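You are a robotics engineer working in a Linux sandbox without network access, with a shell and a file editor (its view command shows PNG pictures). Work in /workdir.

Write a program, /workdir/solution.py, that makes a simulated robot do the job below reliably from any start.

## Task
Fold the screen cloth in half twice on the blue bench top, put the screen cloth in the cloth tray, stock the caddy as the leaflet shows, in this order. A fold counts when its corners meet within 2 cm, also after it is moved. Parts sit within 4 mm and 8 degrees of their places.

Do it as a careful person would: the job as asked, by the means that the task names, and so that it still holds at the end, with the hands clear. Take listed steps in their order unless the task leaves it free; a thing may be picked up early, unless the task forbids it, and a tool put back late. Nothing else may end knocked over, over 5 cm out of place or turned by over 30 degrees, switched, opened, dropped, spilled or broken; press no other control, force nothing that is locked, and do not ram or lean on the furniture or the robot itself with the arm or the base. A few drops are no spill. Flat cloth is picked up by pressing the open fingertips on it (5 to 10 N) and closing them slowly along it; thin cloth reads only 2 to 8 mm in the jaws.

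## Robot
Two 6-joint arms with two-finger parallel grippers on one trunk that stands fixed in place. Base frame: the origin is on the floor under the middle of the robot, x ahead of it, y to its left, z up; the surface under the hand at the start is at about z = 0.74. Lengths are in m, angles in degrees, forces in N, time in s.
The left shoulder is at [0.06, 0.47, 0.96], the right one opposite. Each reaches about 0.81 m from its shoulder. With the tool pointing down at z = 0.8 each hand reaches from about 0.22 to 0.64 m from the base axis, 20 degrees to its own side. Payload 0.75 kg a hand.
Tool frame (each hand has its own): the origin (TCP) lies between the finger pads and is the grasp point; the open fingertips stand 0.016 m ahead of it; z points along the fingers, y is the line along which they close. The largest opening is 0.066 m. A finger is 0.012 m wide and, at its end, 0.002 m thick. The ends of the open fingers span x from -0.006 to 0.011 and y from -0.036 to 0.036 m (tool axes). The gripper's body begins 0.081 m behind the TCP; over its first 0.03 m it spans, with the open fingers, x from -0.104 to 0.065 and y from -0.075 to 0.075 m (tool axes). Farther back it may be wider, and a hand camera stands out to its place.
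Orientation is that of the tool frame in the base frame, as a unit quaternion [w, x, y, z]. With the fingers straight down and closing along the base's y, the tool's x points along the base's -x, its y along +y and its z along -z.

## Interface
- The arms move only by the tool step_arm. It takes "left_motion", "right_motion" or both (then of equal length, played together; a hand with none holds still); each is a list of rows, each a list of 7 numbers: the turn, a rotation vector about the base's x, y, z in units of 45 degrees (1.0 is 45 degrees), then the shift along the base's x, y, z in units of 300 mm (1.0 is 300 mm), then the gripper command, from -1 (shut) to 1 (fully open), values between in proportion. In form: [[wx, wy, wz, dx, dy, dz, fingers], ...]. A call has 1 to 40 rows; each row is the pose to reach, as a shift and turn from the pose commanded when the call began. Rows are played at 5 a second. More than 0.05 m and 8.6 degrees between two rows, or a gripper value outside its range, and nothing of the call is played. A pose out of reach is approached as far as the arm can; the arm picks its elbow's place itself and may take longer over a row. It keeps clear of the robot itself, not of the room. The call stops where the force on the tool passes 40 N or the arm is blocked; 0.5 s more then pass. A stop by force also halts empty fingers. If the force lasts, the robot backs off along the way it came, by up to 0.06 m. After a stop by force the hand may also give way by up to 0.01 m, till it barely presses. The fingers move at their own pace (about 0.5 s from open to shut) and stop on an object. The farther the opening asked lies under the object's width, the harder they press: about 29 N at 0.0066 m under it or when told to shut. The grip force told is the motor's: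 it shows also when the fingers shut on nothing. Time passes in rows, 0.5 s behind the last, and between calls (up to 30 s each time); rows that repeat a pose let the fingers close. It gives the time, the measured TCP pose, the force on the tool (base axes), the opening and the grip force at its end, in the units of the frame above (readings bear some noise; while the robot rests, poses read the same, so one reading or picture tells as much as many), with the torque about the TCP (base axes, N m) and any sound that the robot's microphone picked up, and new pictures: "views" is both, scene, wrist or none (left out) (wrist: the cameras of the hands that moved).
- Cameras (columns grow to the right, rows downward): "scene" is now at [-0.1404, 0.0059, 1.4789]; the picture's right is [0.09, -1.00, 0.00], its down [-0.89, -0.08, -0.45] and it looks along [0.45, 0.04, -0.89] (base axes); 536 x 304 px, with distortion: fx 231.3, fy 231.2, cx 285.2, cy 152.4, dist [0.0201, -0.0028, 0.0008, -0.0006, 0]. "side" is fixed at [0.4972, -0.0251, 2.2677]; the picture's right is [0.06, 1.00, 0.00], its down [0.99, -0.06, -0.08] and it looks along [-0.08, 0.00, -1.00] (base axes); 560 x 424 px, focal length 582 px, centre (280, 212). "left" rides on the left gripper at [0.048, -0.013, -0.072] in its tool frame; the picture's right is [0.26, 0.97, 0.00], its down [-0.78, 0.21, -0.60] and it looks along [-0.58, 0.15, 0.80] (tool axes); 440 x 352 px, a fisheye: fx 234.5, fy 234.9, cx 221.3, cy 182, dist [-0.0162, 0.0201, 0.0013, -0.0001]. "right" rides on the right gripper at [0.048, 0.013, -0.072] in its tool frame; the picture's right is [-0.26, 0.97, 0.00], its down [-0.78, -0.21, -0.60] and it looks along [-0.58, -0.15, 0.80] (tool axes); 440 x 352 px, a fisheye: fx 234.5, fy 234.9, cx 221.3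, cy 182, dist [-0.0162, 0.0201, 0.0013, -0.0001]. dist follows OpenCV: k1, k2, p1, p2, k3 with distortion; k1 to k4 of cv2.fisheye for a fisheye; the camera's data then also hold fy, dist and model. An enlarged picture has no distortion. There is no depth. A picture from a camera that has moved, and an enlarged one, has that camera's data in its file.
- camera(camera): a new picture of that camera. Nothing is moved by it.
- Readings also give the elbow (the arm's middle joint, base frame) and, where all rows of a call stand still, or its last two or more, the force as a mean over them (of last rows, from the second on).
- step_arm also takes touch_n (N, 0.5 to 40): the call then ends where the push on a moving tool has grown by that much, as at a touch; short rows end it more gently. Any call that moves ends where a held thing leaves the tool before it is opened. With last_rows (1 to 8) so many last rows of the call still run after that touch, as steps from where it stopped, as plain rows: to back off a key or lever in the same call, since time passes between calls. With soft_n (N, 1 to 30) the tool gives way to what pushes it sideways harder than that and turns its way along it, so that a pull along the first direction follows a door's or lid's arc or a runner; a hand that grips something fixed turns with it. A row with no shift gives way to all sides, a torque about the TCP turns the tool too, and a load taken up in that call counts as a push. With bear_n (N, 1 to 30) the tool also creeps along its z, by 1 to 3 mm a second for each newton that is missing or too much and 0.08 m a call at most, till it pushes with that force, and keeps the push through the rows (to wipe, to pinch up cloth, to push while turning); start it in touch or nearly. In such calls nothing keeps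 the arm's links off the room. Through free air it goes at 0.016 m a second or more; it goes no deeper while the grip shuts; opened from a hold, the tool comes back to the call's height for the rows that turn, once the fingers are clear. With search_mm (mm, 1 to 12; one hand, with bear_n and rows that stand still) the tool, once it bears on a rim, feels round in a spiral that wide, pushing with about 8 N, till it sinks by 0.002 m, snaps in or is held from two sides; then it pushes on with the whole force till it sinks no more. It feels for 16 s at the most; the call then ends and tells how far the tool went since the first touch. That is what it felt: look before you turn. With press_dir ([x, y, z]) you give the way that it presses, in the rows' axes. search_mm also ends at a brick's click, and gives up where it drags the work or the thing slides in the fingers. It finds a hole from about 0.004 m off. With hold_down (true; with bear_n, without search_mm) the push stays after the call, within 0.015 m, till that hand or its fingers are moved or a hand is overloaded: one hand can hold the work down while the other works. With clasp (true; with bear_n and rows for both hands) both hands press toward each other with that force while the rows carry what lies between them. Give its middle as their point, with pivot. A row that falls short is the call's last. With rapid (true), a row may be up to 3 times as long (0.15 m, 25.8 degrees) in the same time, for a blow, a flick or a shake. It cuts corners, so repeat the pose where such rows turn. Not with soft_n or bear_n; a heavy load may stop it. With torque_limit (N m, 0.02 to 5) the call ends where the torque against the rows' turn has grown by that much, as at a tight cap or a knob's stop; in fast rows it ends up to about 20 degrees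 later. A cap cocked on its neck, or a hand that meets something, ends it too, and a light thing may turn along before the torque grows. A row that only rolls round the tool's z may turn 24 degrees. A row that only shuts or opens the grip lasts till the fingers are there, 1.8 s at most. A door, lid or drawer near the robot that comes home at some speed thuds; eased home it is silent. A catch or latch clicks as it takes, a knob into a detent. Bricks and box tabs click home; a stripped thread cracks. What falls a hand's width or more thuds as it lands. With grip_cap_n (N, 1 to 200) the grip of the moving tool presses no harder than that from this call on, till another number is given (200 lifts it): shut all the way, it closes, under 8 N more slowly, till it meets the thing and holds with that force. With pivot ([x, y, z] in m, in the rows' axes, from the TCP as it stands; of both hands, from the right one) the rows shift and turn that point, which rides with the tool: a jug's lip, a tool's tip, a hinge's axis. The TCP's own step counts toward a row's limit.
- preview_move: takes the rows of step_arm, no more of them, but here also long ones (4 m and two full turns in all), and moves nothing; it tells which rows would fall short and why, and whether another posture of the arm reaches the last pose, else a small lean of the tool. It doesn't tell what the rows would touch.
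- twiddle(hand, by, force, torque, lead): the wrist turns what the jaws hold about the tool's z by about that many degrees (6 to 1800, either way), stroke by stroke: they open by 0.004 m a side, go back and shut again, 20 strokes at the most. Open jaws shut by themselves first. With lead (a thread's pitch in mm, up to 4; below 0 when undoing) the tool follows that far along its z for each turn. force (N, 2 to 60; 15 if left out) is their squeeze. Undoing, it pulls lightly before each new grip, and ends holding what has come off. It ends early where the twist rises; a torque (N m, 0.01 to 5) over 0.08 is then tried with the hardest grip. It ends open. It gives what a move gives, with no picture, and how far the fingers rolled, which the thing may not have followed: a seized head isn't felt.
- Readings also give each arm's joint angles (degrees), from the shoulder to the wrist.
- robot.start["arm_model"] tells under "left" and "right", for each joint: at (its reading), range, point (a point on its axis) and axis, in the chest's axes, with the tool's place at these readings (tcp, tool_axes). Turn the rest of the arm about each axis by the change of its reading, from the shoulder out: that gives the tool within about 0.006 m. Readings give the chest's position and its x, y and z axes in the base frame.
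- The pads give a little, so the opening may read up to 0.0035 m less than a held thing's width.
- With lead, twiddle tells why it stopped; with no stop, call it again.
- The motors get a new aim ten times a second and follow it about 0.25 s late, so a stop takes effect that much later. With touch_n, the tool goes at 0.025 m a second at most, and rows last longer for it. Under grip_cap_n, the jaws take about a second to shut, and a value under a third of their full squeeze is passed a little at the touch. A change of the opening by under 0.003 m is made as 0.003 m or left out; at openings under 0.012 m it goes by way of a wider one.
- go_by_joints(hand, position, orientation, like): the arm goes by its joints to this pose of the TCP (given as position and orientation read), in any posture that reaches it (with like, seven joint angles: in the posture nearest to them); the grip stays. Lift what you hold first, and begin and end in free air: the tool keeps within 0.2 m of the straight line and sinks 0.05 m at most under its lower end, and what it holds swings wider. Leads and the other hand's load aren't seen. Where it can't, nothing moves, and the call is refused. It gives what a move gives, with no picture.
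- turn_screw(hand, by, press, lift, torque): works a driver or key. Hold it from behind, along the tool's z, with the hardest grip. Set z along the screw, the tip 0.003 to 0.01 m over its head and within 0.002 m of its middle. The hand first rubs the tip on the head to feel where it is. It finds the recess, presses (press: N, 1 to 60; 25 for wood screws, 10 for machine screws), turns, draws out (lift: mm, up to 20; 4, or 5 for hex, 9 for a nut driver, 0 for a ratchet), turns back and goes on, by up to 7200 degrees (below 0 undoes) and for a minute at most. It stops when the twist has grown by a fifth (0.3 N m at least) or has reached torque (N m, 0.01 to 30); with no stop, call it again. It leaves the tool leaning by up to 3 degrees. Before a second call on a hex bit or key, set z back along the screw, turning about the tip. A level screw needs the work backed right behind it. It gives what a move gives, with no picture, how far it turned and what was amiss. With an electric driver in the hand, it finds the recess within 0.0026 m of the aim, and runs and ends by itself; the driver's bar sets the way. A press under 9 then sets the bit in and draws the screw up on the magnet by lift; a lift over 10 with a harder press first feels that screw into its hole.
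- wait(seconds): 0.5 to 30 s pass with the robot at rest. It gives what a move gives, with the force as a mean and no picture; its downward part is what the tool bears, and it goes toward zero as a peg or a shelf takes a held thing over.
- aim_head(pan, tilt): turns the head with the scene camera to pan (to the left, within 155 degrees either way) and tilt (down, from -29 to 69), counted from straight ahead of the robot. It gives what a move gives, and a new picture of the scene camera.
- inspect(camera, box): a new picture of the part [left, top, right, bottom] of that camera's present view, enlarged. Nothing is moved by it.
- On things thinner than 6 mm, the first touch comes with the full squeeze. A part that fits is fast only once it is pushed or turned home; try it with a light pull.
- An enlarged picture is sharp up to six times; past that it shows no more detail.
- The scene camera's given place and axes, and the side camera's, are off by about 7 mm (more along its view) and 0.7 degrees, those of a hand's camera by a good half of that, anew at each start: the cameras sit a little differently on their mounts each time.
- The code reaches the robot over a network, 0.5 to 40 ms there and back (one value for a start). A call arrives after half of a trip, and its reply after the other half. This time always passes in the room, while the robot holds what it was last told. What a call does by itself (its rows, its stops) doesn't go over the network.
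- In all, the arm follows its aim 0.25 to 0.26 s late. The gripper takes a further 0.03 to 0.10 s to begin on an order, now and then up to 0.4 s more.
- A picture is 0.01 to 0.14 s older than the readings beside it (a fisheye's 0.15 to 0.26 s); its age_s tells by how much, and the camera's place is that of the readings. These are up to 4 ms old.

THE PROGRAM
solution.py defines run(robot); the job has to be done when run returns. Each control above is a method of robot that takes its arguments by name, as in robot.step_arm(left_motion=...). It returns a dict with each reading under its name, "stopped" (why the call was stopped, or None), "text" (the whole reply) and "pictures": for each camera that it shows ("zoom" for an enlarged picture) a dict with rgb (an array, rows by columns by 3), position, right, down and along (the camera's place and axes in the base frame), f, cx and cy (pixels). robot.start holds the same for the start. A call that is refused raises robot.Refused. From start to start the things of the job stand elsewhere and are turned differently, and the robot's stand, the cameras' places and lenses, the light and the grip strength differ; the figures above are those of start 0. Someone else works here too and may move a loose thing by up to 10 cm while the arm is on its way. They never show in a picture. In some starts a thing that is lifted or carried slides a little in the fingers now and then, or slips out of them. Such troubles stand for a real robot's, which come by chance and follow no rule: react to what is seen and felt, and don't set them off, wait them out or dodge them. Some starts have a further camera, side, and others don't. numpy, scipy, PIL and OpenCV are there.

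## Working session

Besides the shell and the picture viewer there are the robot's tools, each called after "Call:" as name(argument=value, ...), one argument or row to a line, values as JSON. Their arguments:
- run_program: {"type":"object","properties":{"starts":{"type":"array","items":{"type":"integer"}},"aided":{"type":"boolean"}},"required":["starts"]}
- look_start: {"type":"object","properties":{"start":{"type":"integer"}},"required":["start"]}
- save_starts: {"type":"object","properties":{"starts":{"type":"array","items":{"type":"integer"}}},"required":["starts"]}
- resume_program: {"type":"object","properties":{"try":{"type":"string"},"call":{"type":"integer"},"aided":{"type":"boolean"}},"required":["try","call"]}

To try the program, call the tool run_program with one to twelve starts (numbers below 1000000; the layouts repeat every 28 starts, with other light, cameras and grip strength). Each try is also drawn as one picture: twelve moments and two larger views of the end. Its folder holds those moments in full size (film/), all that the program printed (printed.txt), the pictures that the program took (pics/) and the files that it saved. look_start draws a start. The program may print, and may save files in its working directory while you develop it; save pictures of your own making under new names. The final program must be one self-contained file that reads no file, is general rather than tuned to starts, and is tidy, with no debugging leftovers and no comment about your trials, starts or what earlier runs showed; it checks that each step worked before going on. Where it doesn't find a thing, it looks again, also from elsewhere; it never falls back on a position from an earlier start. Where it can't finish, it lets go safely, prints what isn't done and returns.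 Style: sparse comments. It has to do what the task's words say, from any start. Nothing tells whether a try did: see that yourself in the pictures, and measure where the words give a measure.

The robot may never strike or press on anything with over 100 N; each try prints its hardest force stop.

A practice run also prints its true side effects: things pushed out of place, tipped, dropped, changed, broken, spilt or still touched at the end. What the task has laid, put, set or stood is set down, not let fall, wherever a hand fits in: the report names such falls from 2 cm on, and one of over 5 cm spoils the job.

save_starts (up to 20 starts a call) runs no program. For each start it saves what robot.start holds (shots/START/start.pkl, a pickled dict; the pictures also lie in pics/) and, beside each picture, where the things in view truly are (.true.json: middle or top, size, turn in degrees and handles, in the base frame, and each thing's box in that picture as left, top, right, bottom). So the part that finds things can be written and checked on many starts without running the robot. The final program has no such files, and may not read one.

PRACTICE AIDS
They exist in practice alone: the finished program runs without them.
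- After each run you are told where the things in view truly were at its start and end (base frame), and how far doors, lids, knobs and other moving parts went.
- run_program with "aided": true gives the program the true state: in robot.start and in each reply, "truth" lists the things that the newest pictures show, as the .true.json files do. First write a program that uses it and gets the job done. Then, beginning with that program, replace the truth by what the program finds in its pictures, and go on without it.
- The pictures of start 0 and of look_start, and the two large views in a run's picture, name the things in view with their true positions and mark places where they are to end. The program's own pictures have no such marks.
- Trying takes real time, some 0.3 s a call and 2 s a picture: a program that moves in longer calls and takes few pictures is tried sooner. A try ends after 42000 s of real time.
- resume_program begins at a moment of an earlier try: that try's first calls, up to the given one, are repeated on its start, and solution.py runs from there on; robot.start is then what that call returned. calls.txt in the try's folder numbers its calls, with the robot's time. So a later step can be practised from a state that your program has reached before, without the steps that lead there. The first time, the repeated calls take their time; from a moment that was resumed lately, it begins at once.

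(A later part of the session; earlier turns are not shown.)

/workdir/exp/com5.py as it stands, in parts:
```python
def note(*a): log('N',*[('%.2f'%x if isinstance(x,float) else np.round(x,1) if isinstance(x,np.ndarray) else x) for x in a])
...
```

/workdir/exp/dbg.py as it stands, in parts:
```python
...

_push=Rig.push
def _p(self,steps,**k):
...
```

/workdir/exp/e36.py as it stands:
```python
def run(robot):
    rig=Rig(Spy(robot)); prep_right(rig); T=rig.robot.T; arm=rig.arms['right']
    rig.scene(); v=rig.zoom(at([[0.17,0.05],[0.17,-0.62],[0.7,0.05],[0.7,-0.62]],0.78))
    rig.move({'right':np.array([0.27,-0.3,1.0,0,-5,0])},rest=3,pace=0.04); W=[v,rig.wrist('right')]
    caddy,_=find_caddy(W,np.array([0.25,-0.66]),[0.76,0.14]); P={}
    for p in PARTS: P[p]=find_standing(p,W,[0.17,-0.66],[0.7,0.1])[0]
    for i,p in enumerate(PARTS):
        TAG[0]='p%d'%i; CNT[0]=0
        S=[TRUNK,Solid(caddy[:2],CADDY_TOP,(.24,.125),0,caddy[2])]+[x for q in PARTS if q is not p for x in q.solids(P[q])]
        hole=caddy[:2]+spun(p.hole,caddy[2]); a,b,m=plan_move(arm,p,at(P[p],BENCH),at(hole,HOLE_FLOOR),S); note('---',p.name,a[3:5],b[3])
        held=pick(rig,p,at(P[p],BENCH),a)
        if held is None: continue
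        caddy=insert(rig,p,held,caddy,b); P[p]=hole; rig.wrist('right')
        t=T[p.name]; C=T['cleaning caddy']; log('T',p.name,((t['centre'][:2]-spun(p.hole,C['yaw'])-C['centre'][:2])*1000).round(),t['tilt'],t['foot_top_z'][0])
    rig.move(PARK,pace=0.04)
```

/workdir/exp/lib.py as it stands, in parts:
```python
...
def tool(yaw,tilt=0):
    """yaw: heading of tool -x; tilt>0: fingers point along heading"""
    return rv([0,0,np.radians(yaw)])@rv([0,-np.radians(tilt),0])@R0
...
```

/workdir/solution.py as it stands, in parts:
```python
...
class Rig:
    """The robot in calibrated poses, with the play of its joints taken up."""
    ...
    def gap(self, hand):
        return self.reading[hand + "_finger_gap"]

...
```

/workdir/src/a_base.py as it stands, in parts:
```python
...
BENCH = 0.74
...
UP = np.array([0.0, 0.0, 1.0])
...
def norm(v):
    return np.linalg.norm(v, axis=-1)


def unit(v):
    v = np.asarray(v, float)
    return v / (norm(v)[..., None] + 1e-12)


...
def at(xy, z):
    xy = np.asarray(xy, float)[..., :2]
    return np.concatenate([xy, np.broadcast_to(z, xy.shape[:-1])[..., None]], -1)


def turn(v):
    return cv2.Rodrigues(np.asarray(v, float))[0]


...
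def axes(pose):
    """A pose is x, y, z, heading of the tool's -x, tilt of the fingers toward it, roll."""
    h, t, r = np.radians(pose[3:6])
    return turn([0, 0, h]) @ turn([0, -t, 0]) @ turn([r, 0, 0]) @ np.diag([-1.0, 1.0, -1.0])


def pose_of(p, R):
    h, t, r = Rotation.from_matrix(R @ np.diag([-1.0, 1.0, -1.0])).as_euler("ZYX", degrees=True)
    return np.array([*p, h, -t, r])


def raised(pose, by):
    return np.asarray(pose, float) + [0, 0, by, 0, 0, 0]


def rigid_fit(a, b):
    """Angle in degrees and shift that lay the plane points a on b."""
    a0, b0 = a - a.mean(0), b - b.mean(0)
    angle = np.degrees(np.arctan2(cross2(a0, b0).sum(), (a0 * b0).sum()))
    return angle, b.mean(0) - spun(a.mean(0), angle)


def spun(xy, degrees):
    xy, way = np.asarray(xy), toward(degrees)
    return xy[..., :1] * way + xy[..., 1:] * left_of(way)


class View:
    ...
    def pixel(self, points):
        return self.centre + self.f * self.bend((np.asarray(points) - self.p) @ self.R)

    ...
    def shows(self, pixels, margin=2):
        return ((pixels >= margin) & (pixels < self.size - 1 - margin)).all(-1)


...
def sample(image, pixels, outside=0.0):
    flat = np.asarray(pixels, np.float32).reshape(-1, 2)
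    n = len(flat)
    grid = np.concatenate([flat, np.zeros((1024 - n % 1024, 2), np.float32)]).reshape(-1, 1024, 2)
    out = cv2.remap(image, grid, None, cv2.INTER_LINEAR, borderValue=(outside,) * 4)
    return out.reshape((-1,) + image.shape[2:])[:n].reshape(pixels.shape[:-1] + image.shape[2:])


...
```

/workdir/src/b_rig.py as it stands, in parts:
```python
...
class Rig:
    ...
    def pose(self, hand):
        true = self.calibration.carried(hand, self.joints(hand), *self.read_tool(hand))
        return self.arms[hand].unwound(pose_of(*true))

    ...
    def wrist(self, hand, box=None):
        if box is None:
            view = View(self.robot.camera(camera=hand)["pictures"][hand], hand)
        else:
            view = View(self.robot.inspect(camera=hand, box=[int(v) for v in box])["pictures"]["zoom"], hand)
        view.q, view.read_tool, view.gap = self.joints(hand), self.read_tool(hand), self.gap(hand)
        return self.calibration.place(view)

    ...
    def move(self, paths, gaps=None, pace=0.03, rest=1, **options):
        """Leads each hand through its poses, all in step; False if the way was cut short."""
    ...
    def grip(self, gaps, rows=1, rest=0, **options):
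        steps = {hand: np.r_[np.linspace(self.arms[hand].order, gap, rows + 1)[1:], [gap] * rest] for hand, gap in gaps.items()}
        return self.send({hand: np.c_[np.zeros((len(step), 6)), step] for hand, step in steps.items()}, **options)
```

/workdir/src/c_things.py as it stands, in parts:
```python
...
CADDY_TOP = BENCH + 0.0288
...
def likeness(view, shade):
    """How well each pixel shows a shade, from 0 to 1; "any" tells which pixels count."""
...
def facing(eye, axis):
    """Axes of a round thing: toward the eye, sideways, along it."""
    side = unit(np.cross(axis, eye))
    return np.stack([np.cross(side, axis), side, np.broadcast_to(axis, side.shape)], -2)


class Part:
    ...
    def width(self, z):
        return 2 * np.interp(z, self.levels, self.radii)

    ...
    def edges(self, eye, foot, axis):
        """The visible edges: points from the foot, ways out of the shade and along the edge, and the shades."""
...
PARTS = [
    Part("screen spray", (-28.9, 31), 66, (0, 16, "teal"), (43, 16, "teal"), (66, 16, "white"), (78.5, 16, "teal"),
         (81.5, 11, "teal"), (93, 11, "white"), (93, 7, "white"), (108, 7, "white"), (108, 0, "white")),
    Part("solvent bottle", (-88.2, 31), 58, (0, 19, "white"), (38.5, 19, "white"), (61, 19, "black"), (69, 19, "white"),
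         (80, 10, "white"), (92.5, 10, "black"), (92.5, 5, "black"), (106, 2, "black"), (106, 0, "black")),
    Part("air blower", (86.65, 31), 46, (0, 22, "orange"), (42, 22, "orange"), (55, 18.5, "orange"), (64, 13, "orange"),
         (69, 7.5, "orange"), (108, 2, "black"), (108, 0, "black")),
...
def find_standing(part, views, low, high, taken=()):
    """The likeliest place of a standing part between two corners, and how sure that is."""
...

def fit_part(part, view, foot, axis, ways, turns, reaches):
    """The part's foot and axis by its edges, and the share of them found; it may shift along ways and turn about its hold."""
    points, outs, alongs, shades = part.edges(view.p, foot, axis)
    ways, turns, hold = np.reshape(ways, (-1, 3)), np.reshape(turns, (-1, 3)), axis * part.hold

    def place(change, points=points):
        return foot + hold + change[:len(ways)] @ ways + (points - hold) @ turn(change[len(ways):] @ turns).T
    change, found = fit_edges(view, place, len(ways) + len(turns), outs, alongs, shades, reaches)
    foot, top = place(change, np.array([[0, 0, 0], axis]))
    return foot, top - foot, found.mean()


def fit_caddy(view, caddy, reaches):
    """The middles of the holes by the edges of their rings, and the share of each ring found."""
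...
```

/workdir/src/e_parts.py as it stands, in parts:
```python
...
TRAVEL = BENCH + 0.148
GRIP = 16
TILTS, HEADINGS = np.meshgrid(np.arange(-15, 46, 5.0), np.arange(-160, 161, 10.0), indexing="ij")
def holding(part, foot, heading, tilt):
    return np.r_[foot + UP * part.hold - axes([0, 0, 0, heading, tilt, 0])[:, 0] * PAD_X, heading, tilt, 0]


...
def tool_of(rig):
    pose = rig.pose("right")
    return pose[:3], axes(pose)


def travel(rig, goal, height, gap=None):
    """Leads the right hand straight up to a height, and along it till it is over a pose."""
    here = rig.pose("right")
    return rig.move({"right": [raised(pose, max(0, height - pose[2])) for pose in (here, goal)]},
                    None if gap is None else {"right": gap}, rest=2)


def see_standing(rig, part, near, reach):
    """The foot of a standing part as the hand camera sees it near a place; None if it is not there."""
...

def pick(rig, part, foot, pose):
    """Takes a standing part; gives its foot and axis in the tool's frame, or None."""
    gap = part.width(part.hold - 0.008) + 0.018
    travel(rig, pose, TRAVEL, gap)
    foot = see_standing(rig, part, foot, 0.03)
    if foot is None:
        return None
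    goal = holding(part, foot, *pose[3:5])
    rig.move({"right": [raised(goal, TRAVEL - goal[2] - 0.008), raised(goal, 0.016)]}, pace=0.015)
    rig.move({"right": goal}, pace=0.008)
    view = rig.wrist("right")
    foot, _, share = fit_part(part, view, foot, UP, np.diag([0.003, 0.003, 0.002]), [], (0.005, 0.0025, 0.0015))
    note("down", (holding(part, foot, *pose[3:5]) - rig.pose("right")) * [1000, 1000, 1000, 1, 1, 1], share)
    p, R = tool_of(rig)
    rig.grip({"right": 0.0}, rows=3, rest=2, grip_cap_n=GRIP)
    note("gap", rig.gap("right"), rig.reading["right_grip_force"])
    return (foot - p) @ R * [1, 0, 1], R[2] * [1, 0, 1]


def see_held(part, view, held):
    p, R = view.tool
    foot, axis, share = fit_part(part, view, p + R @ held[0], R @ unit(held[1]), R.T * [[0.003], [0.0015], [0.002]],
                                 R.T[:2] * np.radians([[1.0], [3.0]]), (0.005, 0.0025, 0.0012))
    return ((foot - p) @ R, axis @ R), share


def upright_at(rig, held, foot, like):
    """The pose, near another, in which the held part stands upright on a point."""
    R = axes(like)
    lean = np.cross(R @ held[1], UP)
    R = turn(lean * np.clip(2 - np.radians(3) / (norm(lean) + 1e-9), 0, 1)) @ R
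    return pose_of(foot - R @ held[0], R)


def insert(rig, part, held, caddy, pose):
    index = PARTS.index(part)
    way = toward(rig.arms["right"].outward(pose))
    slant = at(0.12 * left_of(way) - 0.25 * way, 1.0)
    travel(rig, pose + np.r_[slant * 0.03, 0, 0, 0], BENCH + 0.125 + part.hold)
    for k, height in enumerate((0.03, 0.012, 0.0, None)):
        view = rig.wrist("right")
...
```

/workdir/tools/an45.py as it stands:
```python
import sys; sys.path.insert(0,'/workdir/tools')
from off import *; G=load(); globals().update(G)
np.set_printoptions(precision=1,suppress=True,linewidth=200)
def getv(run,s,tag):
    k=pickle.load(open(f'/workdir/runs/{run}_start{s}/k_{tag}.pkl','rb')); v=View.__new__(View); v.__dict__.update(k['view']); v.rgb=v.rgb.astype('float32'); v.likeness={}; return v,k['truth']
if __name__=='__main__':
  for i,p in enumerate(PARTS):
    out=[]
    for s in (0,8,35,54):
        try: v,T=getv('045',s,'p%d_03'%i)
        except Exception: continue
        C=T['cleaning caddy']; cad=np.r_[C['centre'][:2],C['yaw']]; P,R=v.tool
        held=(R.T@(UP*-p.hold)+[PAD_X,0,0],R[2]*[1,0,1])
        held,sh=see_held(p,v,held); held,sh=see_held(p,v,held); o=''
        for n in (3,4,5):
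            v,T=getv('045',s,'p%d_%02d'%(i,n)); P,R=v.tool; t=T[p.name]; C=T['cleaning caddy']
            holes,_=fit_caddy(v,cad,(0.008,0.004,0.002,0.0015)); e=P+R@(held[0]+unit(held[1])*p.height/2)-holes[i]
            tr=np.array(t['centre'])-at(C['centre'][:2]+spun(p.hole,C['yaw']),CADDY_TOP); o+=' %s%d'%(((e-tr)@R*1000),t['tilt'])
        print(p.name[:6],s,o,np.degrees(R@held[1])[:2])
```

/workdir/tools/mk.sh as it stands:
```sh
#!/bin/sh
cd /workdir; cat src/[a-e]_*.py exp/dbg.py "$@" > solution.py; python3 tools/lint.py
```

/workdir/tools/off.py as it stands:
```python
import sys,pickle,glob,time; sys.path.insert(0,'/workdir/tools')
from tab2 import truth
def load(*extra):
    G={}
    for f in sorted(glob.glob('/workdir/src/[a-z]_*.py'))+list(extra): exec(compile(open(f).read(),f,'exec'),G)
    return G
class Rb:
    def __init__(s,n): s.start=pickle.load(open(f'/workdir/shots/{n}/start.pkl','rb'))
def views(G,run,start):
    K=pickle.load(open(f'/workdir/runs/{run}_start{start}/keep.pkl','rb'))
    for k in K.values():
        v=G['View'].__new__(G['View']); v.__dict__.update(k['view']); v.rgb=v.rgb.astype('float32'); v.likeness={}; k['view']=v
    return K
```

View /workdir/v/m.png

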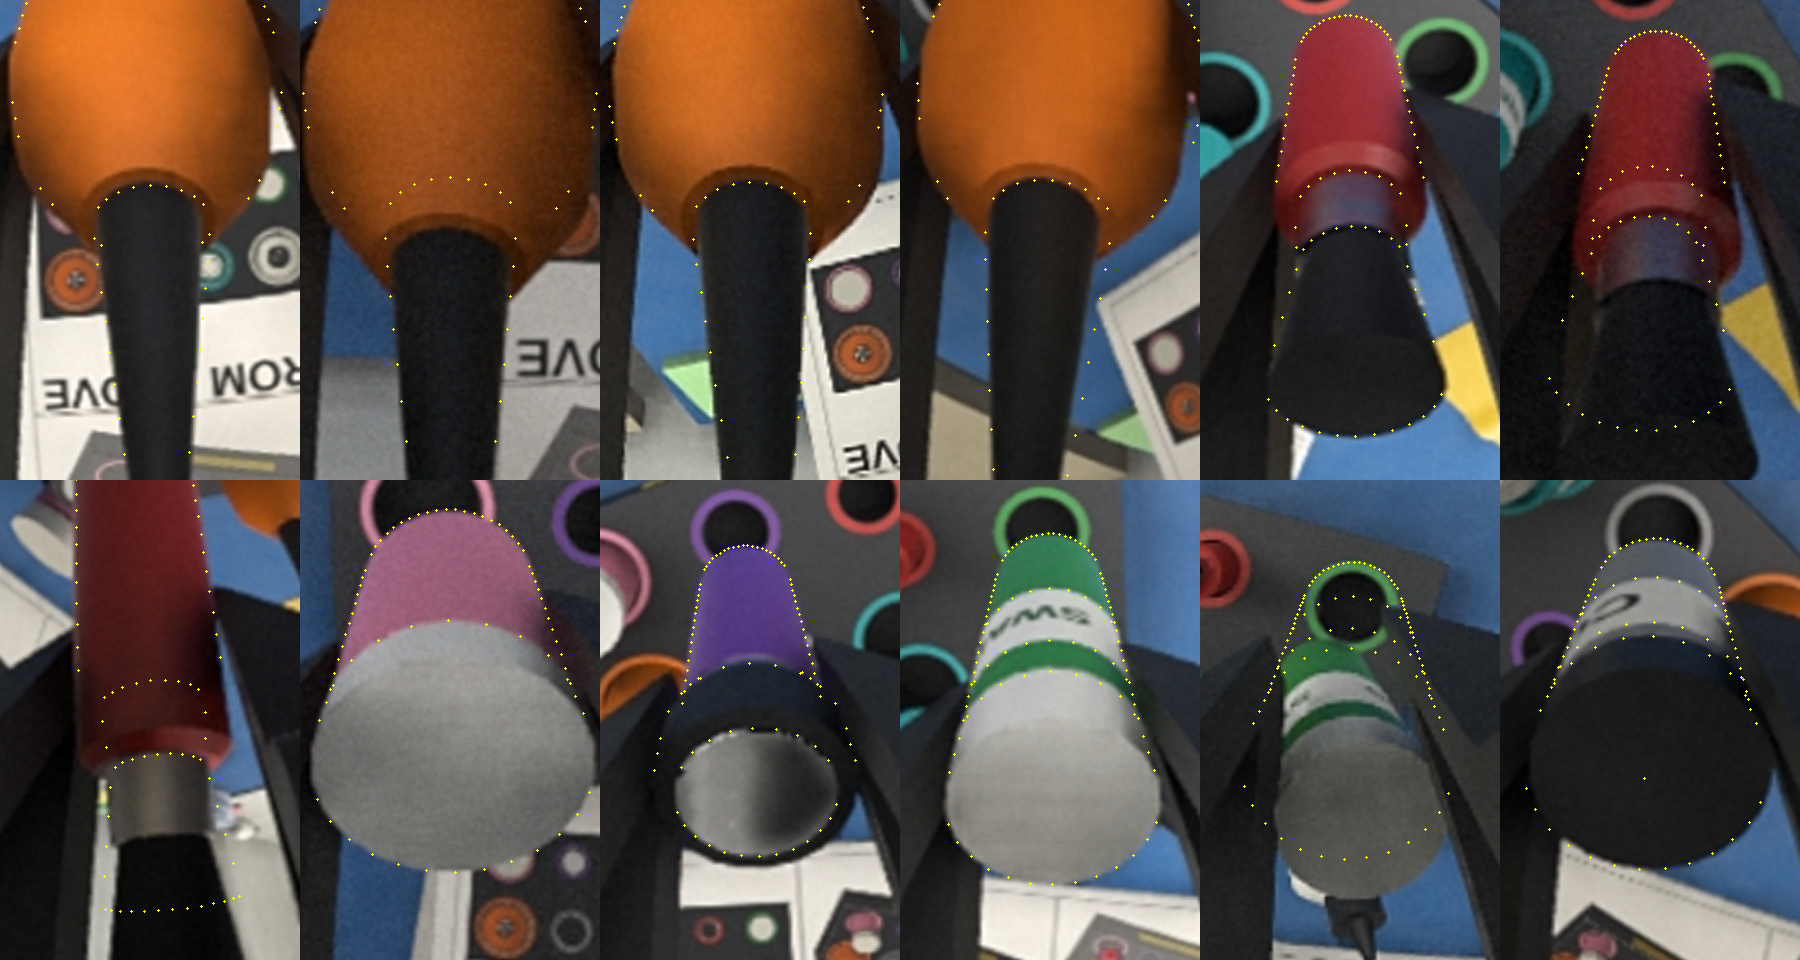

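```bash
cd /workdir && cat > tools/an45c.py <<'E'
import sys; sys.path.insert(0,'/workdir/tools')
from an45 import *
def side(v,p,foot,S=4000):
    fr=facing(v.p-foot,UP); e=unit(foot+UP*.035-v.p); sd=fr[1]; up=np.cross(sd,e); up*=np.sign(up[2])
    a,b=np.meshgrid(np.arange(-150,150)/S,np.arange(280,-200,-1)/S); c=foot+UP*.035
    im=sample(v.rgb,v.pixel(c+a[...,None]*sd+b[...,None]*up)).clip(0,255).astype(np.uint8).copy()
    for q in foot+p.edges(v.p,foot,UP)[0]:
        r=q-v.p; r=v.p+r*((c-v.p)@e)/(r@e)-c; cv2.circle(im,(int(150+r@sd*S),int(280-r@up*S)),1,(255,255,0),-1)
    cv2.putText(im,'%.0f'%np.degrees(np.arccos(-e[2])),(5,20),0,.6,(255,255,255),2)
    return im[...,::-1]
if __name__=='__main__':
  p=PARTS[int(sys.argv[1])]; L=[]
  for s in (0,8,35,54):
    for tag in ['p%d_%02d'%(i,n) for i in range(PARTS.index(p)+1) for n in (1,2)]:
        v,T=getv('045',s,tag); foot=at(T[p.name]['centre'],BENCH); e=unit(foot-v.p); px=v.pixel(foot+UP*np.array([[0],[.06]]))
        if T[p.name]['tilt'] or not v.shows(px,25).all() or sample(likeness(v,'any'),px).min()<.9: continue
        xy,sure=find_standing(p,[v],foot[:2]-.012,foot[:2]+.012); f=fit_part(p,v,at(xy,BENCH),UP,np.diag([0.004,0.004,0.002]),[],(0.005,0.0025,0.0015))[0]
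        L.append((np.hypot(*e[:2])/norm(foot-v.p),side(v,p,f)))
  L.sort(key=lambda a:-a[0]); I=[l[1] for l in L[:12]]; I+=[I[0]*0]*(12-len(I))
  cv2.imwrite('/workdir/v/m.png',np.vstack([np.hstack(I[:6]),np.hstack(I[6:])]))
E
python tools/an45c.py 2
```

```text
(no output)
```

View /workdir/v/m.png

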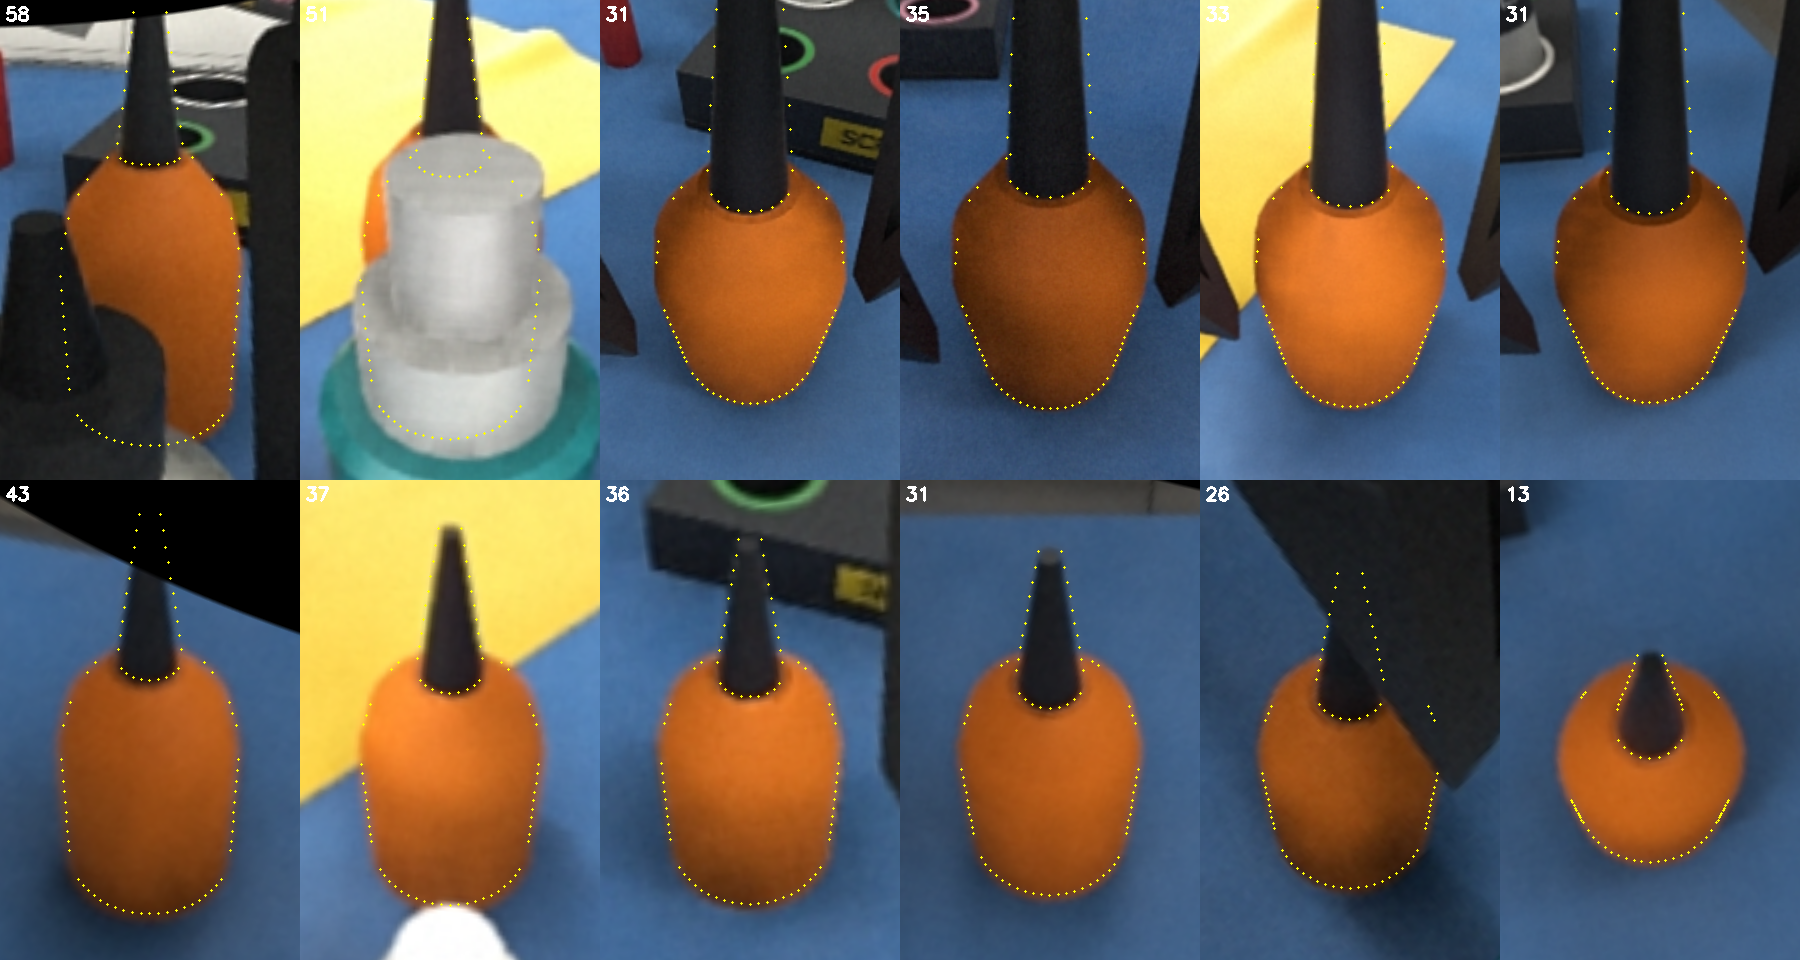

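```bash
cd /workdir && python - <<'E'
s=open('src/c_things.py').read()
s=s.replace('''def fit_part(part, view, foot, axis, ways, turns, reaches):
    """The part's foot and axis by its edges, and the share of them found; it may shift along ways and turn about its hold."""
    points, outs, alongs, shades = part.edges(view.p, foot, axis)
''','''def fit_part(part, view, foot, axis, ways, turns, reaches, above=-1.0):
    """The part's foot and axis by its edges, and the share of them found; it may shift along ways and turn about its hold."""
    edges = part.edges(view.p, foot, axis)
    points, outs, alongs, shades = (column[edges[0] @ axis > above] for column in edges)
''')
s=s.replace('(0, 22, "orange"), (42, 22, "orange"), (55, 18.5, "orange"), (64, 13, "orange"),','(0, 22, "orange"), (44, 22, "orange"), (55, 19.2, "orange"), (64, 13, "orange"),')
open('src/c_things.py','w').write(s)
s=open('src/e_parts.py').read()
s=s[:s.index('def pick(')].replace('GRIP = 16','GRIP = 20')+'''def pick(rig, part, foot, pose):
    """Takes a standing part; gives its foot and axis in the tool's frame, or None."""
    travel(rig, pose, TRAVEL, part.width(part.hold - 0.008) + 0.018)
    foot = see_standing(rig, part, foot, 0.03)
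    if foot is None:
        return None
    goal = holding(part, at(foot, BENCH), *pose[3:5])
    rig.move({"right": [raised(goal, TRAVEL - goal[2] - 0.008), goal]}, pace=0.014)
    for _ in range(2):
        foot, _, share = fit_part(part, rig.wrist("right"), foot, UP, np.diag([0.003, 0.003, 0.002]), [], (0.005, 0.0025, 0.0015))
        goal = holding(part, foot, *pose[3:5])
        note("down", (goal - rig.pose("right")) * [1000, 1000, 1000, 1, 1, 1], share)
        if norm(goal[:3] - rig.pose("right")[:3]) < 0.002:
            break
        rig.move({"right": goal}, pace=0.004)
        break
    p, R = tool_of(rig)
    rig.grip({"right": 0.0}, rows=3, rest=2, grip_cap_n=GRIP)
    note("gap", rig.gap("right") * 1000, rig.reading["right_grip_force"])
    return (foot - p) @ R * [1, 0, 1], R[2] * [1, 0, 1]


def see_held(part, view, held, above=-1.0):
    """The held part's foot and axis in the tool's frame, and the share of its edges found."""
    p, R = view.tool
    foot, axis, share = fit_part(part, view, p + R @ held[0], R @ unit(held[1]), R.T * [[0.002], [0.001], [0.0015]],
                                 R.T[:2] * np.radians([[1.0], [2.0]]), (0.004, 0.002, 0.0012), above)
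    return ((foot - p) @ R, axis @ R), share


def upright_at(held, foot, like):
    """The pose, near another, in which the held part stands upright on a point."""
    R = axes(like)
    lean = np.cross(R @ held[1], UP)
    R = turn(lean * np.clip(2 - np.radians(3) / (norm(lean) + 1e-9), 0, 1)) @ R
    return pose_of(foot - R @ held[0], R)


def insert(rig, part, held, caddy, pose):
    index = PARTS.index(part)
    travel(rig, pose, BENCH + 0.125 + part.hold)
    view = rig.wrist("right")
    before = held
    held, share = see_held(part, view, held)
    note("held", (held[0] - before[0]) * 1000, np.degrees(view.tool[1] @ held[1])[:2], share, see_held(part, view, held, 0.02)[1])
    holes, shares = fit_caddy(view, caddy, (0.008, 0.004, 0.002, 0.0015))
    for attempt in range(3):
        for height in (0.008, 0.005, 0.004):
            angle, shift = rigid_fit(np.array([other.hole for other in PARTS]), holes[:, :2])
            caddy = np.r_[shift, angle]
            goal = upright_at(held, holes[index] + UP * height, pose)
            rig.move({"right": [raised(goal, max(0, rig.pose("right")[2] - goal[2] - 0.02)), goal][height < 0.008:]}, pace=0.015)
            view = rig.wrist("right")
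            holes, shares = fit_caddy(view, caddy, (0.004, 0.002, 0.0015))
            now, share = see_held(part, view, held, 0.02)
            off = view.tool[0] + view.tool[1] @ held[0] - holes[index]
            note("over", off * 1000, (now[0] - held[0]) * 1000, share, true_off(rig, part))
            if norm(off[:2]) < 0.001:
                break
        goal = upright_at(held, holes[index] - UP * 0.006, pose)
        rig.move({"right": goal}, pace=0.004)
        lag = rig.pose("right")[:3] - goal[:3]
        now, share = see_held(part, rig.wrist("right"), held, 0.02)
        note("in", lag * 1000, rig.reading["right_force"], (now[0] - held[0]) * 1000, share, true_off(rig, part))
        if lag[2] < 0.0025 and norm(now[0] - held[0]) < 0.003:
            break
        rig.move({"right": raised(goal, 0.05)}, pace=0.01)
        view = rig.wrist("right")
        held, share = see_held(part, view, now)
        holes, shares = fit_caddy(view, caddy, (0.004, 0.002, 0.0015))
    goal = raised(goal, -0.0175)
    rig.move({"right": goal}, pace=0.006)
    note("seat", (rig.pose("right") - goal)[:3] * 1000, rig.reading["right_force"])
    rig.grip({"right": part.width(part.hold - 0.008) + 0.008}, rows=2, rest=1, grip_cap_n=200)
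    rig.move({"right": raised(rig.pose("right"), TRAVEL - rig.pose("right")[2])}, pace=0.015)
    return caddy
'''
open('src/e_parts.py','w').write(s)
s=open('exp/dbg.py').read(); a=s.index('_push=Rig.push'); open('exp/dbg.py','w').write(s[:a])
open('exp/com5.py','a').write('''def true_off(rig,p):
    t=rig.robot.T[p.name]; C=rig.robot.T['cleaning caddy']; return 'true %s z%.0f t%d'%(((t['centre'][:2]-spun(p.hole,C['yaw'])-C['centre'][:2])*1000).round(1),(t['foot_top_z'][0]-CADDY_TOP)*1000,t['tilt'])
''')
E
tools/mk.sh exp/d_g.py exp/tru.py exp/com3.py exp/com5.py exp/e36.py
```

```text
(no output)
```

Call:
run_program(
  starts=[0,8,35,54],
  aided=true,
)

```text
start 0: the program ran to its end; ended at 236 s after 159 calls; force stops 0; side effects: none; picture: runs/047_start0/film.png
truly, at the start (base frame, m): screen cloth middle [0.464, 0.05, 0.741], its own corners [[0.311, 0.196, 0.741], [0.317, -0.102, 0.741], [0.616, -0.091, 0.742], [0.608, 0.198, 0.741]], 100% lying open; blue bench top top [0.585, 0.025, 0.74], turned -90.0 degrees; cloth tray inside top [0.435, 0.36, 0.744], turned -90.0 degrees; cleaning caddy middle [0.556, -0.33, 0.754], turned -74.0 degrees; solvent bottle middle [0.334, -0.441, 0.793], turned -14.0 degrees; screen spray middle [0.368, -0.203, 0.794], turned -9.0 degrees; finger cot tube middle [0.37, -0.274, 0.775], turned 73.0 degrees; air blower middle [0.42, -0.138, 0.794], turned -169.0 degrees; swab tube middle [0.404, -0.399, 0.783], turned 125.0 degrees; lens brush middle [0.353, -0.151, 0.78], turned 36.0 degrees; inspection torch middle [0.257, -0.43, 0.782], turned -157.0 degrees; sticker tub middle [0.292, -0.259, 0.769], turned 70.0 degrees
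truly, at the end (base frame, m): screen cloth middle [0.464, 0.05, 0.741], its own corners [[0.311, 0.196, 0.741], [0.317, -0.102, 0.741], [0.616, -0.091, 0.742], [0.608, 0.198, 0.741]], 100% lying open; blue bench top top [0.585, 0.025, 0.74], turned -90.0 degrees; cloth tray inside top [0.435, 0.36, 0.744], turned -90.0 degrees; cleaning caddy middle [0.556, -0.33, 0.754], turned -74.0 degrees; solvent bottle middle [0.561, -0.236, 0.798], turned 55.0 degrees; screen spray middle [0.577, -0.292, 0.799], turned -51.0 degrees; finger cot tube middle [0.593, -0.345, 0.78], turned -6.0 degrees; air blower middle [0.61, -0.405, 0.799], turned 155.0 degrees; swab tube middle [0.499, -0.254, 0.788], turned 140.0 degrees; lens brush middle [0.515, -0.313, 0.785], turned 58.0 degrees; inspection torch middle [0.531, -0.363, 0.787], turned -156.0 degrees; sticker tub middle [0.549, -0.422, 0.774], turned 35.0 degrees; cloth tray middle [0.435, 0.36, 0.752], turned -90.0 degrees; red lead middle [0.392, -0.915, 0.742]

start 8: the program ran to its end; ended at 232 s after 168 calls; force stops 0; side effects: none; picture: runs/047_start8/film.png
truly, at the start (base frame, m): screen cloth middle [0.482, 0.098, 0.741], its own corners [[0.336, 0.251, 0.741], [0.329, -0.047, 0.741], [0.627, -0.049, 0.742], [0.632, 0.239, 0.741]], 99% lying open; blue bench top top [0.585, 0.075, 0.74], turned -90.0 degrees; cloth tray inside top [0.435, 0.41, 0.744], turned -90.0 degrees; cleaning caddy middle [0.576, -0.251, 0.754], turned -91.0 degrees; solvent bottle middle [0.423, -0.086, 0.793], turned 175.0 degrees; screen spray middle [0.421, -0.44, 0.794], turned -120.0 degrees; finger cot tube middle [0.366, -0.113, 0.775], turned -19.0 degrees; air blower middle [0.34, -0.398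, 0.794], turned -88.0 degrees; swab tube middle [0.439, -0.245, 0.783], turned -105.0 degrees; lens brush middle [0.369, -0.183, 0.78], turned 39.0 degrees; inspection torch middle [0.273, -0.37, 0.782], turned 85.0 degrees; sticker tub middle [0.299, -0.183, 0.769], turned -180.0 degrees; cloth tray middle [0.435, 0.41, 0.752], turned -90.0 degrees
truly, at the end (base frame, m): screen cloth middle [0.482, 0.098, 0.741], its own corners [[0.336, 0.251, 0.741], [0.329, -0.047, 0.741], [0.627, -0.049, 0.742], [0.632, 0.239, 0.741]], 99% lying open; blue bench top top [0.585, 0.075, 0.74], turned -90.0 degrees; cloth tray inside top [0.435, 0.41, 0.744], turned -90.0 degrees; cleaning caddy middle [0.576, -0.251, 0.754], turned -91.0 degrees; solvent bottle middle [0.608, -0.163, 0.798], turned 139.0 degrees; screen spray middle [0.606, -0.224, 0.799], turned -100.0 degrees; finger cot tube middle [0.606, -0.277, 0.78], turned -157.0 degrees; air blower middle [0.606, -0.339, 0.799], turned -86.0 degrees; swab tube middle [0.543, -0.162, 0.788], turned -102.0 degrees; lens brush middle [0.543, -0.222, 0.785], turned 55.0 degrees; inspection torch middle [0.542, -0.275, 0.787], turned 82.0 degrees; sticker tub middle [0.541, -0.337, 0.774], turned 147.0 degrees; cloth tray middle [0.435, 0.41, 0.752], turned -90.0 degrees; red lead middle [0.392, -0.865, 0.742]; red power plug middle [0.54, -0.83, 0.745], turned -90.0 degrees

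start 35: the program ran to its end; ended at 226 s after 157 calls; force stops 0; side effects: none; picture: runs/047_start35/film.png
truly, at the start (base frame, m): screen cloth middle [0.418, 0.014, 0.741], its own corners [[0.25, 0.142, 0.741], [0.289, -0.153, 0.741], [0.584, -0.109, 0.742], [0.545, 0.177, 0.741]], 100% lying open; blue bench top top [0.535, -0.025, 0.74], turned -90.0 degrees; cloth tray inside top [0.385, 0.31, 0.744], turned -90.0 degrees; cleaning caddy middle [0.491, -0.402, 0.754], turned -100.0 degrees; solvent bottle middle [0.251, -0.336, 0.793], turned -157.0 degrees; screen spray middle [0.341, -0.402, 0.794], turned 72.0 degrees; finger cot tube middle [0.331, -0.223, 0.775], turned -139.0 degrees; air blower middle [0.351, -0.326, 0.794], turned -103.0 degrees; swab tube middle [0.206, -0.4, 0.783], turned 161.0 degrees; lens brush middle [0.498, -0.223, 0.78], turned -71.0 degrees; inspection torch middle [0.243, -0.488, 0.782], turned -122.0 degrees; sticker tub middle [0.27, -0.187, 0.769], turned 3.0 degrees; cloth tray middle [0.385, 0.31, 0.752], turned -90.0 degrees
truly, at the end (base frame, m): screen cloth middle [0.418, 0.014, 0.741], its own corners [[0.25, 0.142, 0.741], [0.289, -0.153, 0.741], [0.584, -0.109, 0.742], [0.545, 0.177, 0.741]], 100% lying open; blue bench top top [0.535, -0.025, 0.74], turned -90.0 degrees; cloth tray inside top [0.385, 0.31, 0.744], turned -90.0 degrees; cleaning caddy middle [0.491, -0.402, 0.754], turned -100.0 degrees; solvent bottle middle [0.535, -0.32, 0.798], turned -145.0 degrees; screen spray middle [0.526, -0.379, 0.799], turned 69.0 degrees; finger cot tube middle [0.516, -0.432, 0.78], turned -137.0 degrees; air blower middle [0.508, -0.493, 0.799], turned -136.0 degrees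; swab tube middle [0.473, -0.309, 0.788], turned -174.0 degrees; lens brush middle [0.462, -0.368, 0.785], turned -37.0 degrees; inspection torch middle [0.454, -0.42, 0.787], turned -109.0 degrees; sticker tub middle [0.444, -0.481, 0.774], turned -53.0 degrees; cloth tray middle [0.385, 0.31, 0.752], turned -90.0 degrees

start 54: the program ran to its end; ended at 233 s after 173 calls; force stops 0; side effects: none; picture: runs/047_start54/film.png
truly, at the start (base frame, m): screen cloth middle [0.482, 0.06, 0.741], its own corners [[0.323, 0.198, 0.741], [0.343, -0.098, 0.741], [0.64, -0.073, 0.742], [0.619, 0.214, 0.741]], 100% lying open; blue bench top top [0.635, 0.025, 0.74], turned -90.0 degrees; cloth tray inside top [0.485, 0.36, 0.744], turned -90.0 degrees; cleaning caddy middle [0.604, -0.38, 0.754], turned 75.0 degrees; solvent bottle middle [0.412, -0.305, 0.793], turned 83.0 degrees; screen spray middle [0.472, -0.381, 0.794], turned 127.0 degrees; finger cot tube middle [0.458, -0.194, 0.775], turned 31.0 degrees; air blower middle [0.422, -0.475, 0.794], turned -167.0 degrees; swab tube middle [0.301, -0.421, 0.783], turned -62.0 degrees; lens brush middle [0.645, -0.109, 0.78], turned 153.0 degrees; inspection torch middle [0.476, -0.254, 0.782], turned -149.0 degrees; sticker tub middle [0.372, -0.154, 0.769], turned 71.0 degrees; cloth tray middle [0.485, 0.36, 0.752], turned -90.0 degrees
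truly, at the end (base frame, m): screen cloth middle [0.482, 0.06, 0.741], its own corners [[0.323, 0.198, 0.741], [0.343, -0.098, 0.741], [0.64, -0.073, 0.742], [0.619, 0.214, 0.741]], 100% lying open; blue bench top top [0.635, 0.025, 0.74], turned -90.0 degrees; cloth tray inside top [0.485, 0.36, 0.744], turned -90.0 degrees; cleaning caddy middle [0.604, -0.38, 0.754], turned 74.0 degrees; solvent bottle middle [0.551, -0.456, 0.798], turned 98.0 degrees; screen spray middle [0.566, -0.399, 0.799], turned 123.0 degrees; finger cot tube middle [0.581, -0.349, 0.78], turned 9.0 degrees; air blower middle [0.596, -0.29, 0.799], turned 163.0 degrees; swab tube middle [0.614, -0.475, 0.788], turned -74.0 degrees; lens brush middle [0.631, -0.417, 0.785], turned -154.0 degrees; inspection torch middle [0.644, -0.365, 0.787], turned -164.0 degrees; sticker tub middle [0.659, -0.307, 0.774], turned 20.0 degrees; cloth tray middle [0.485, 0.36, 0.752], turned -90.0 degrees
```

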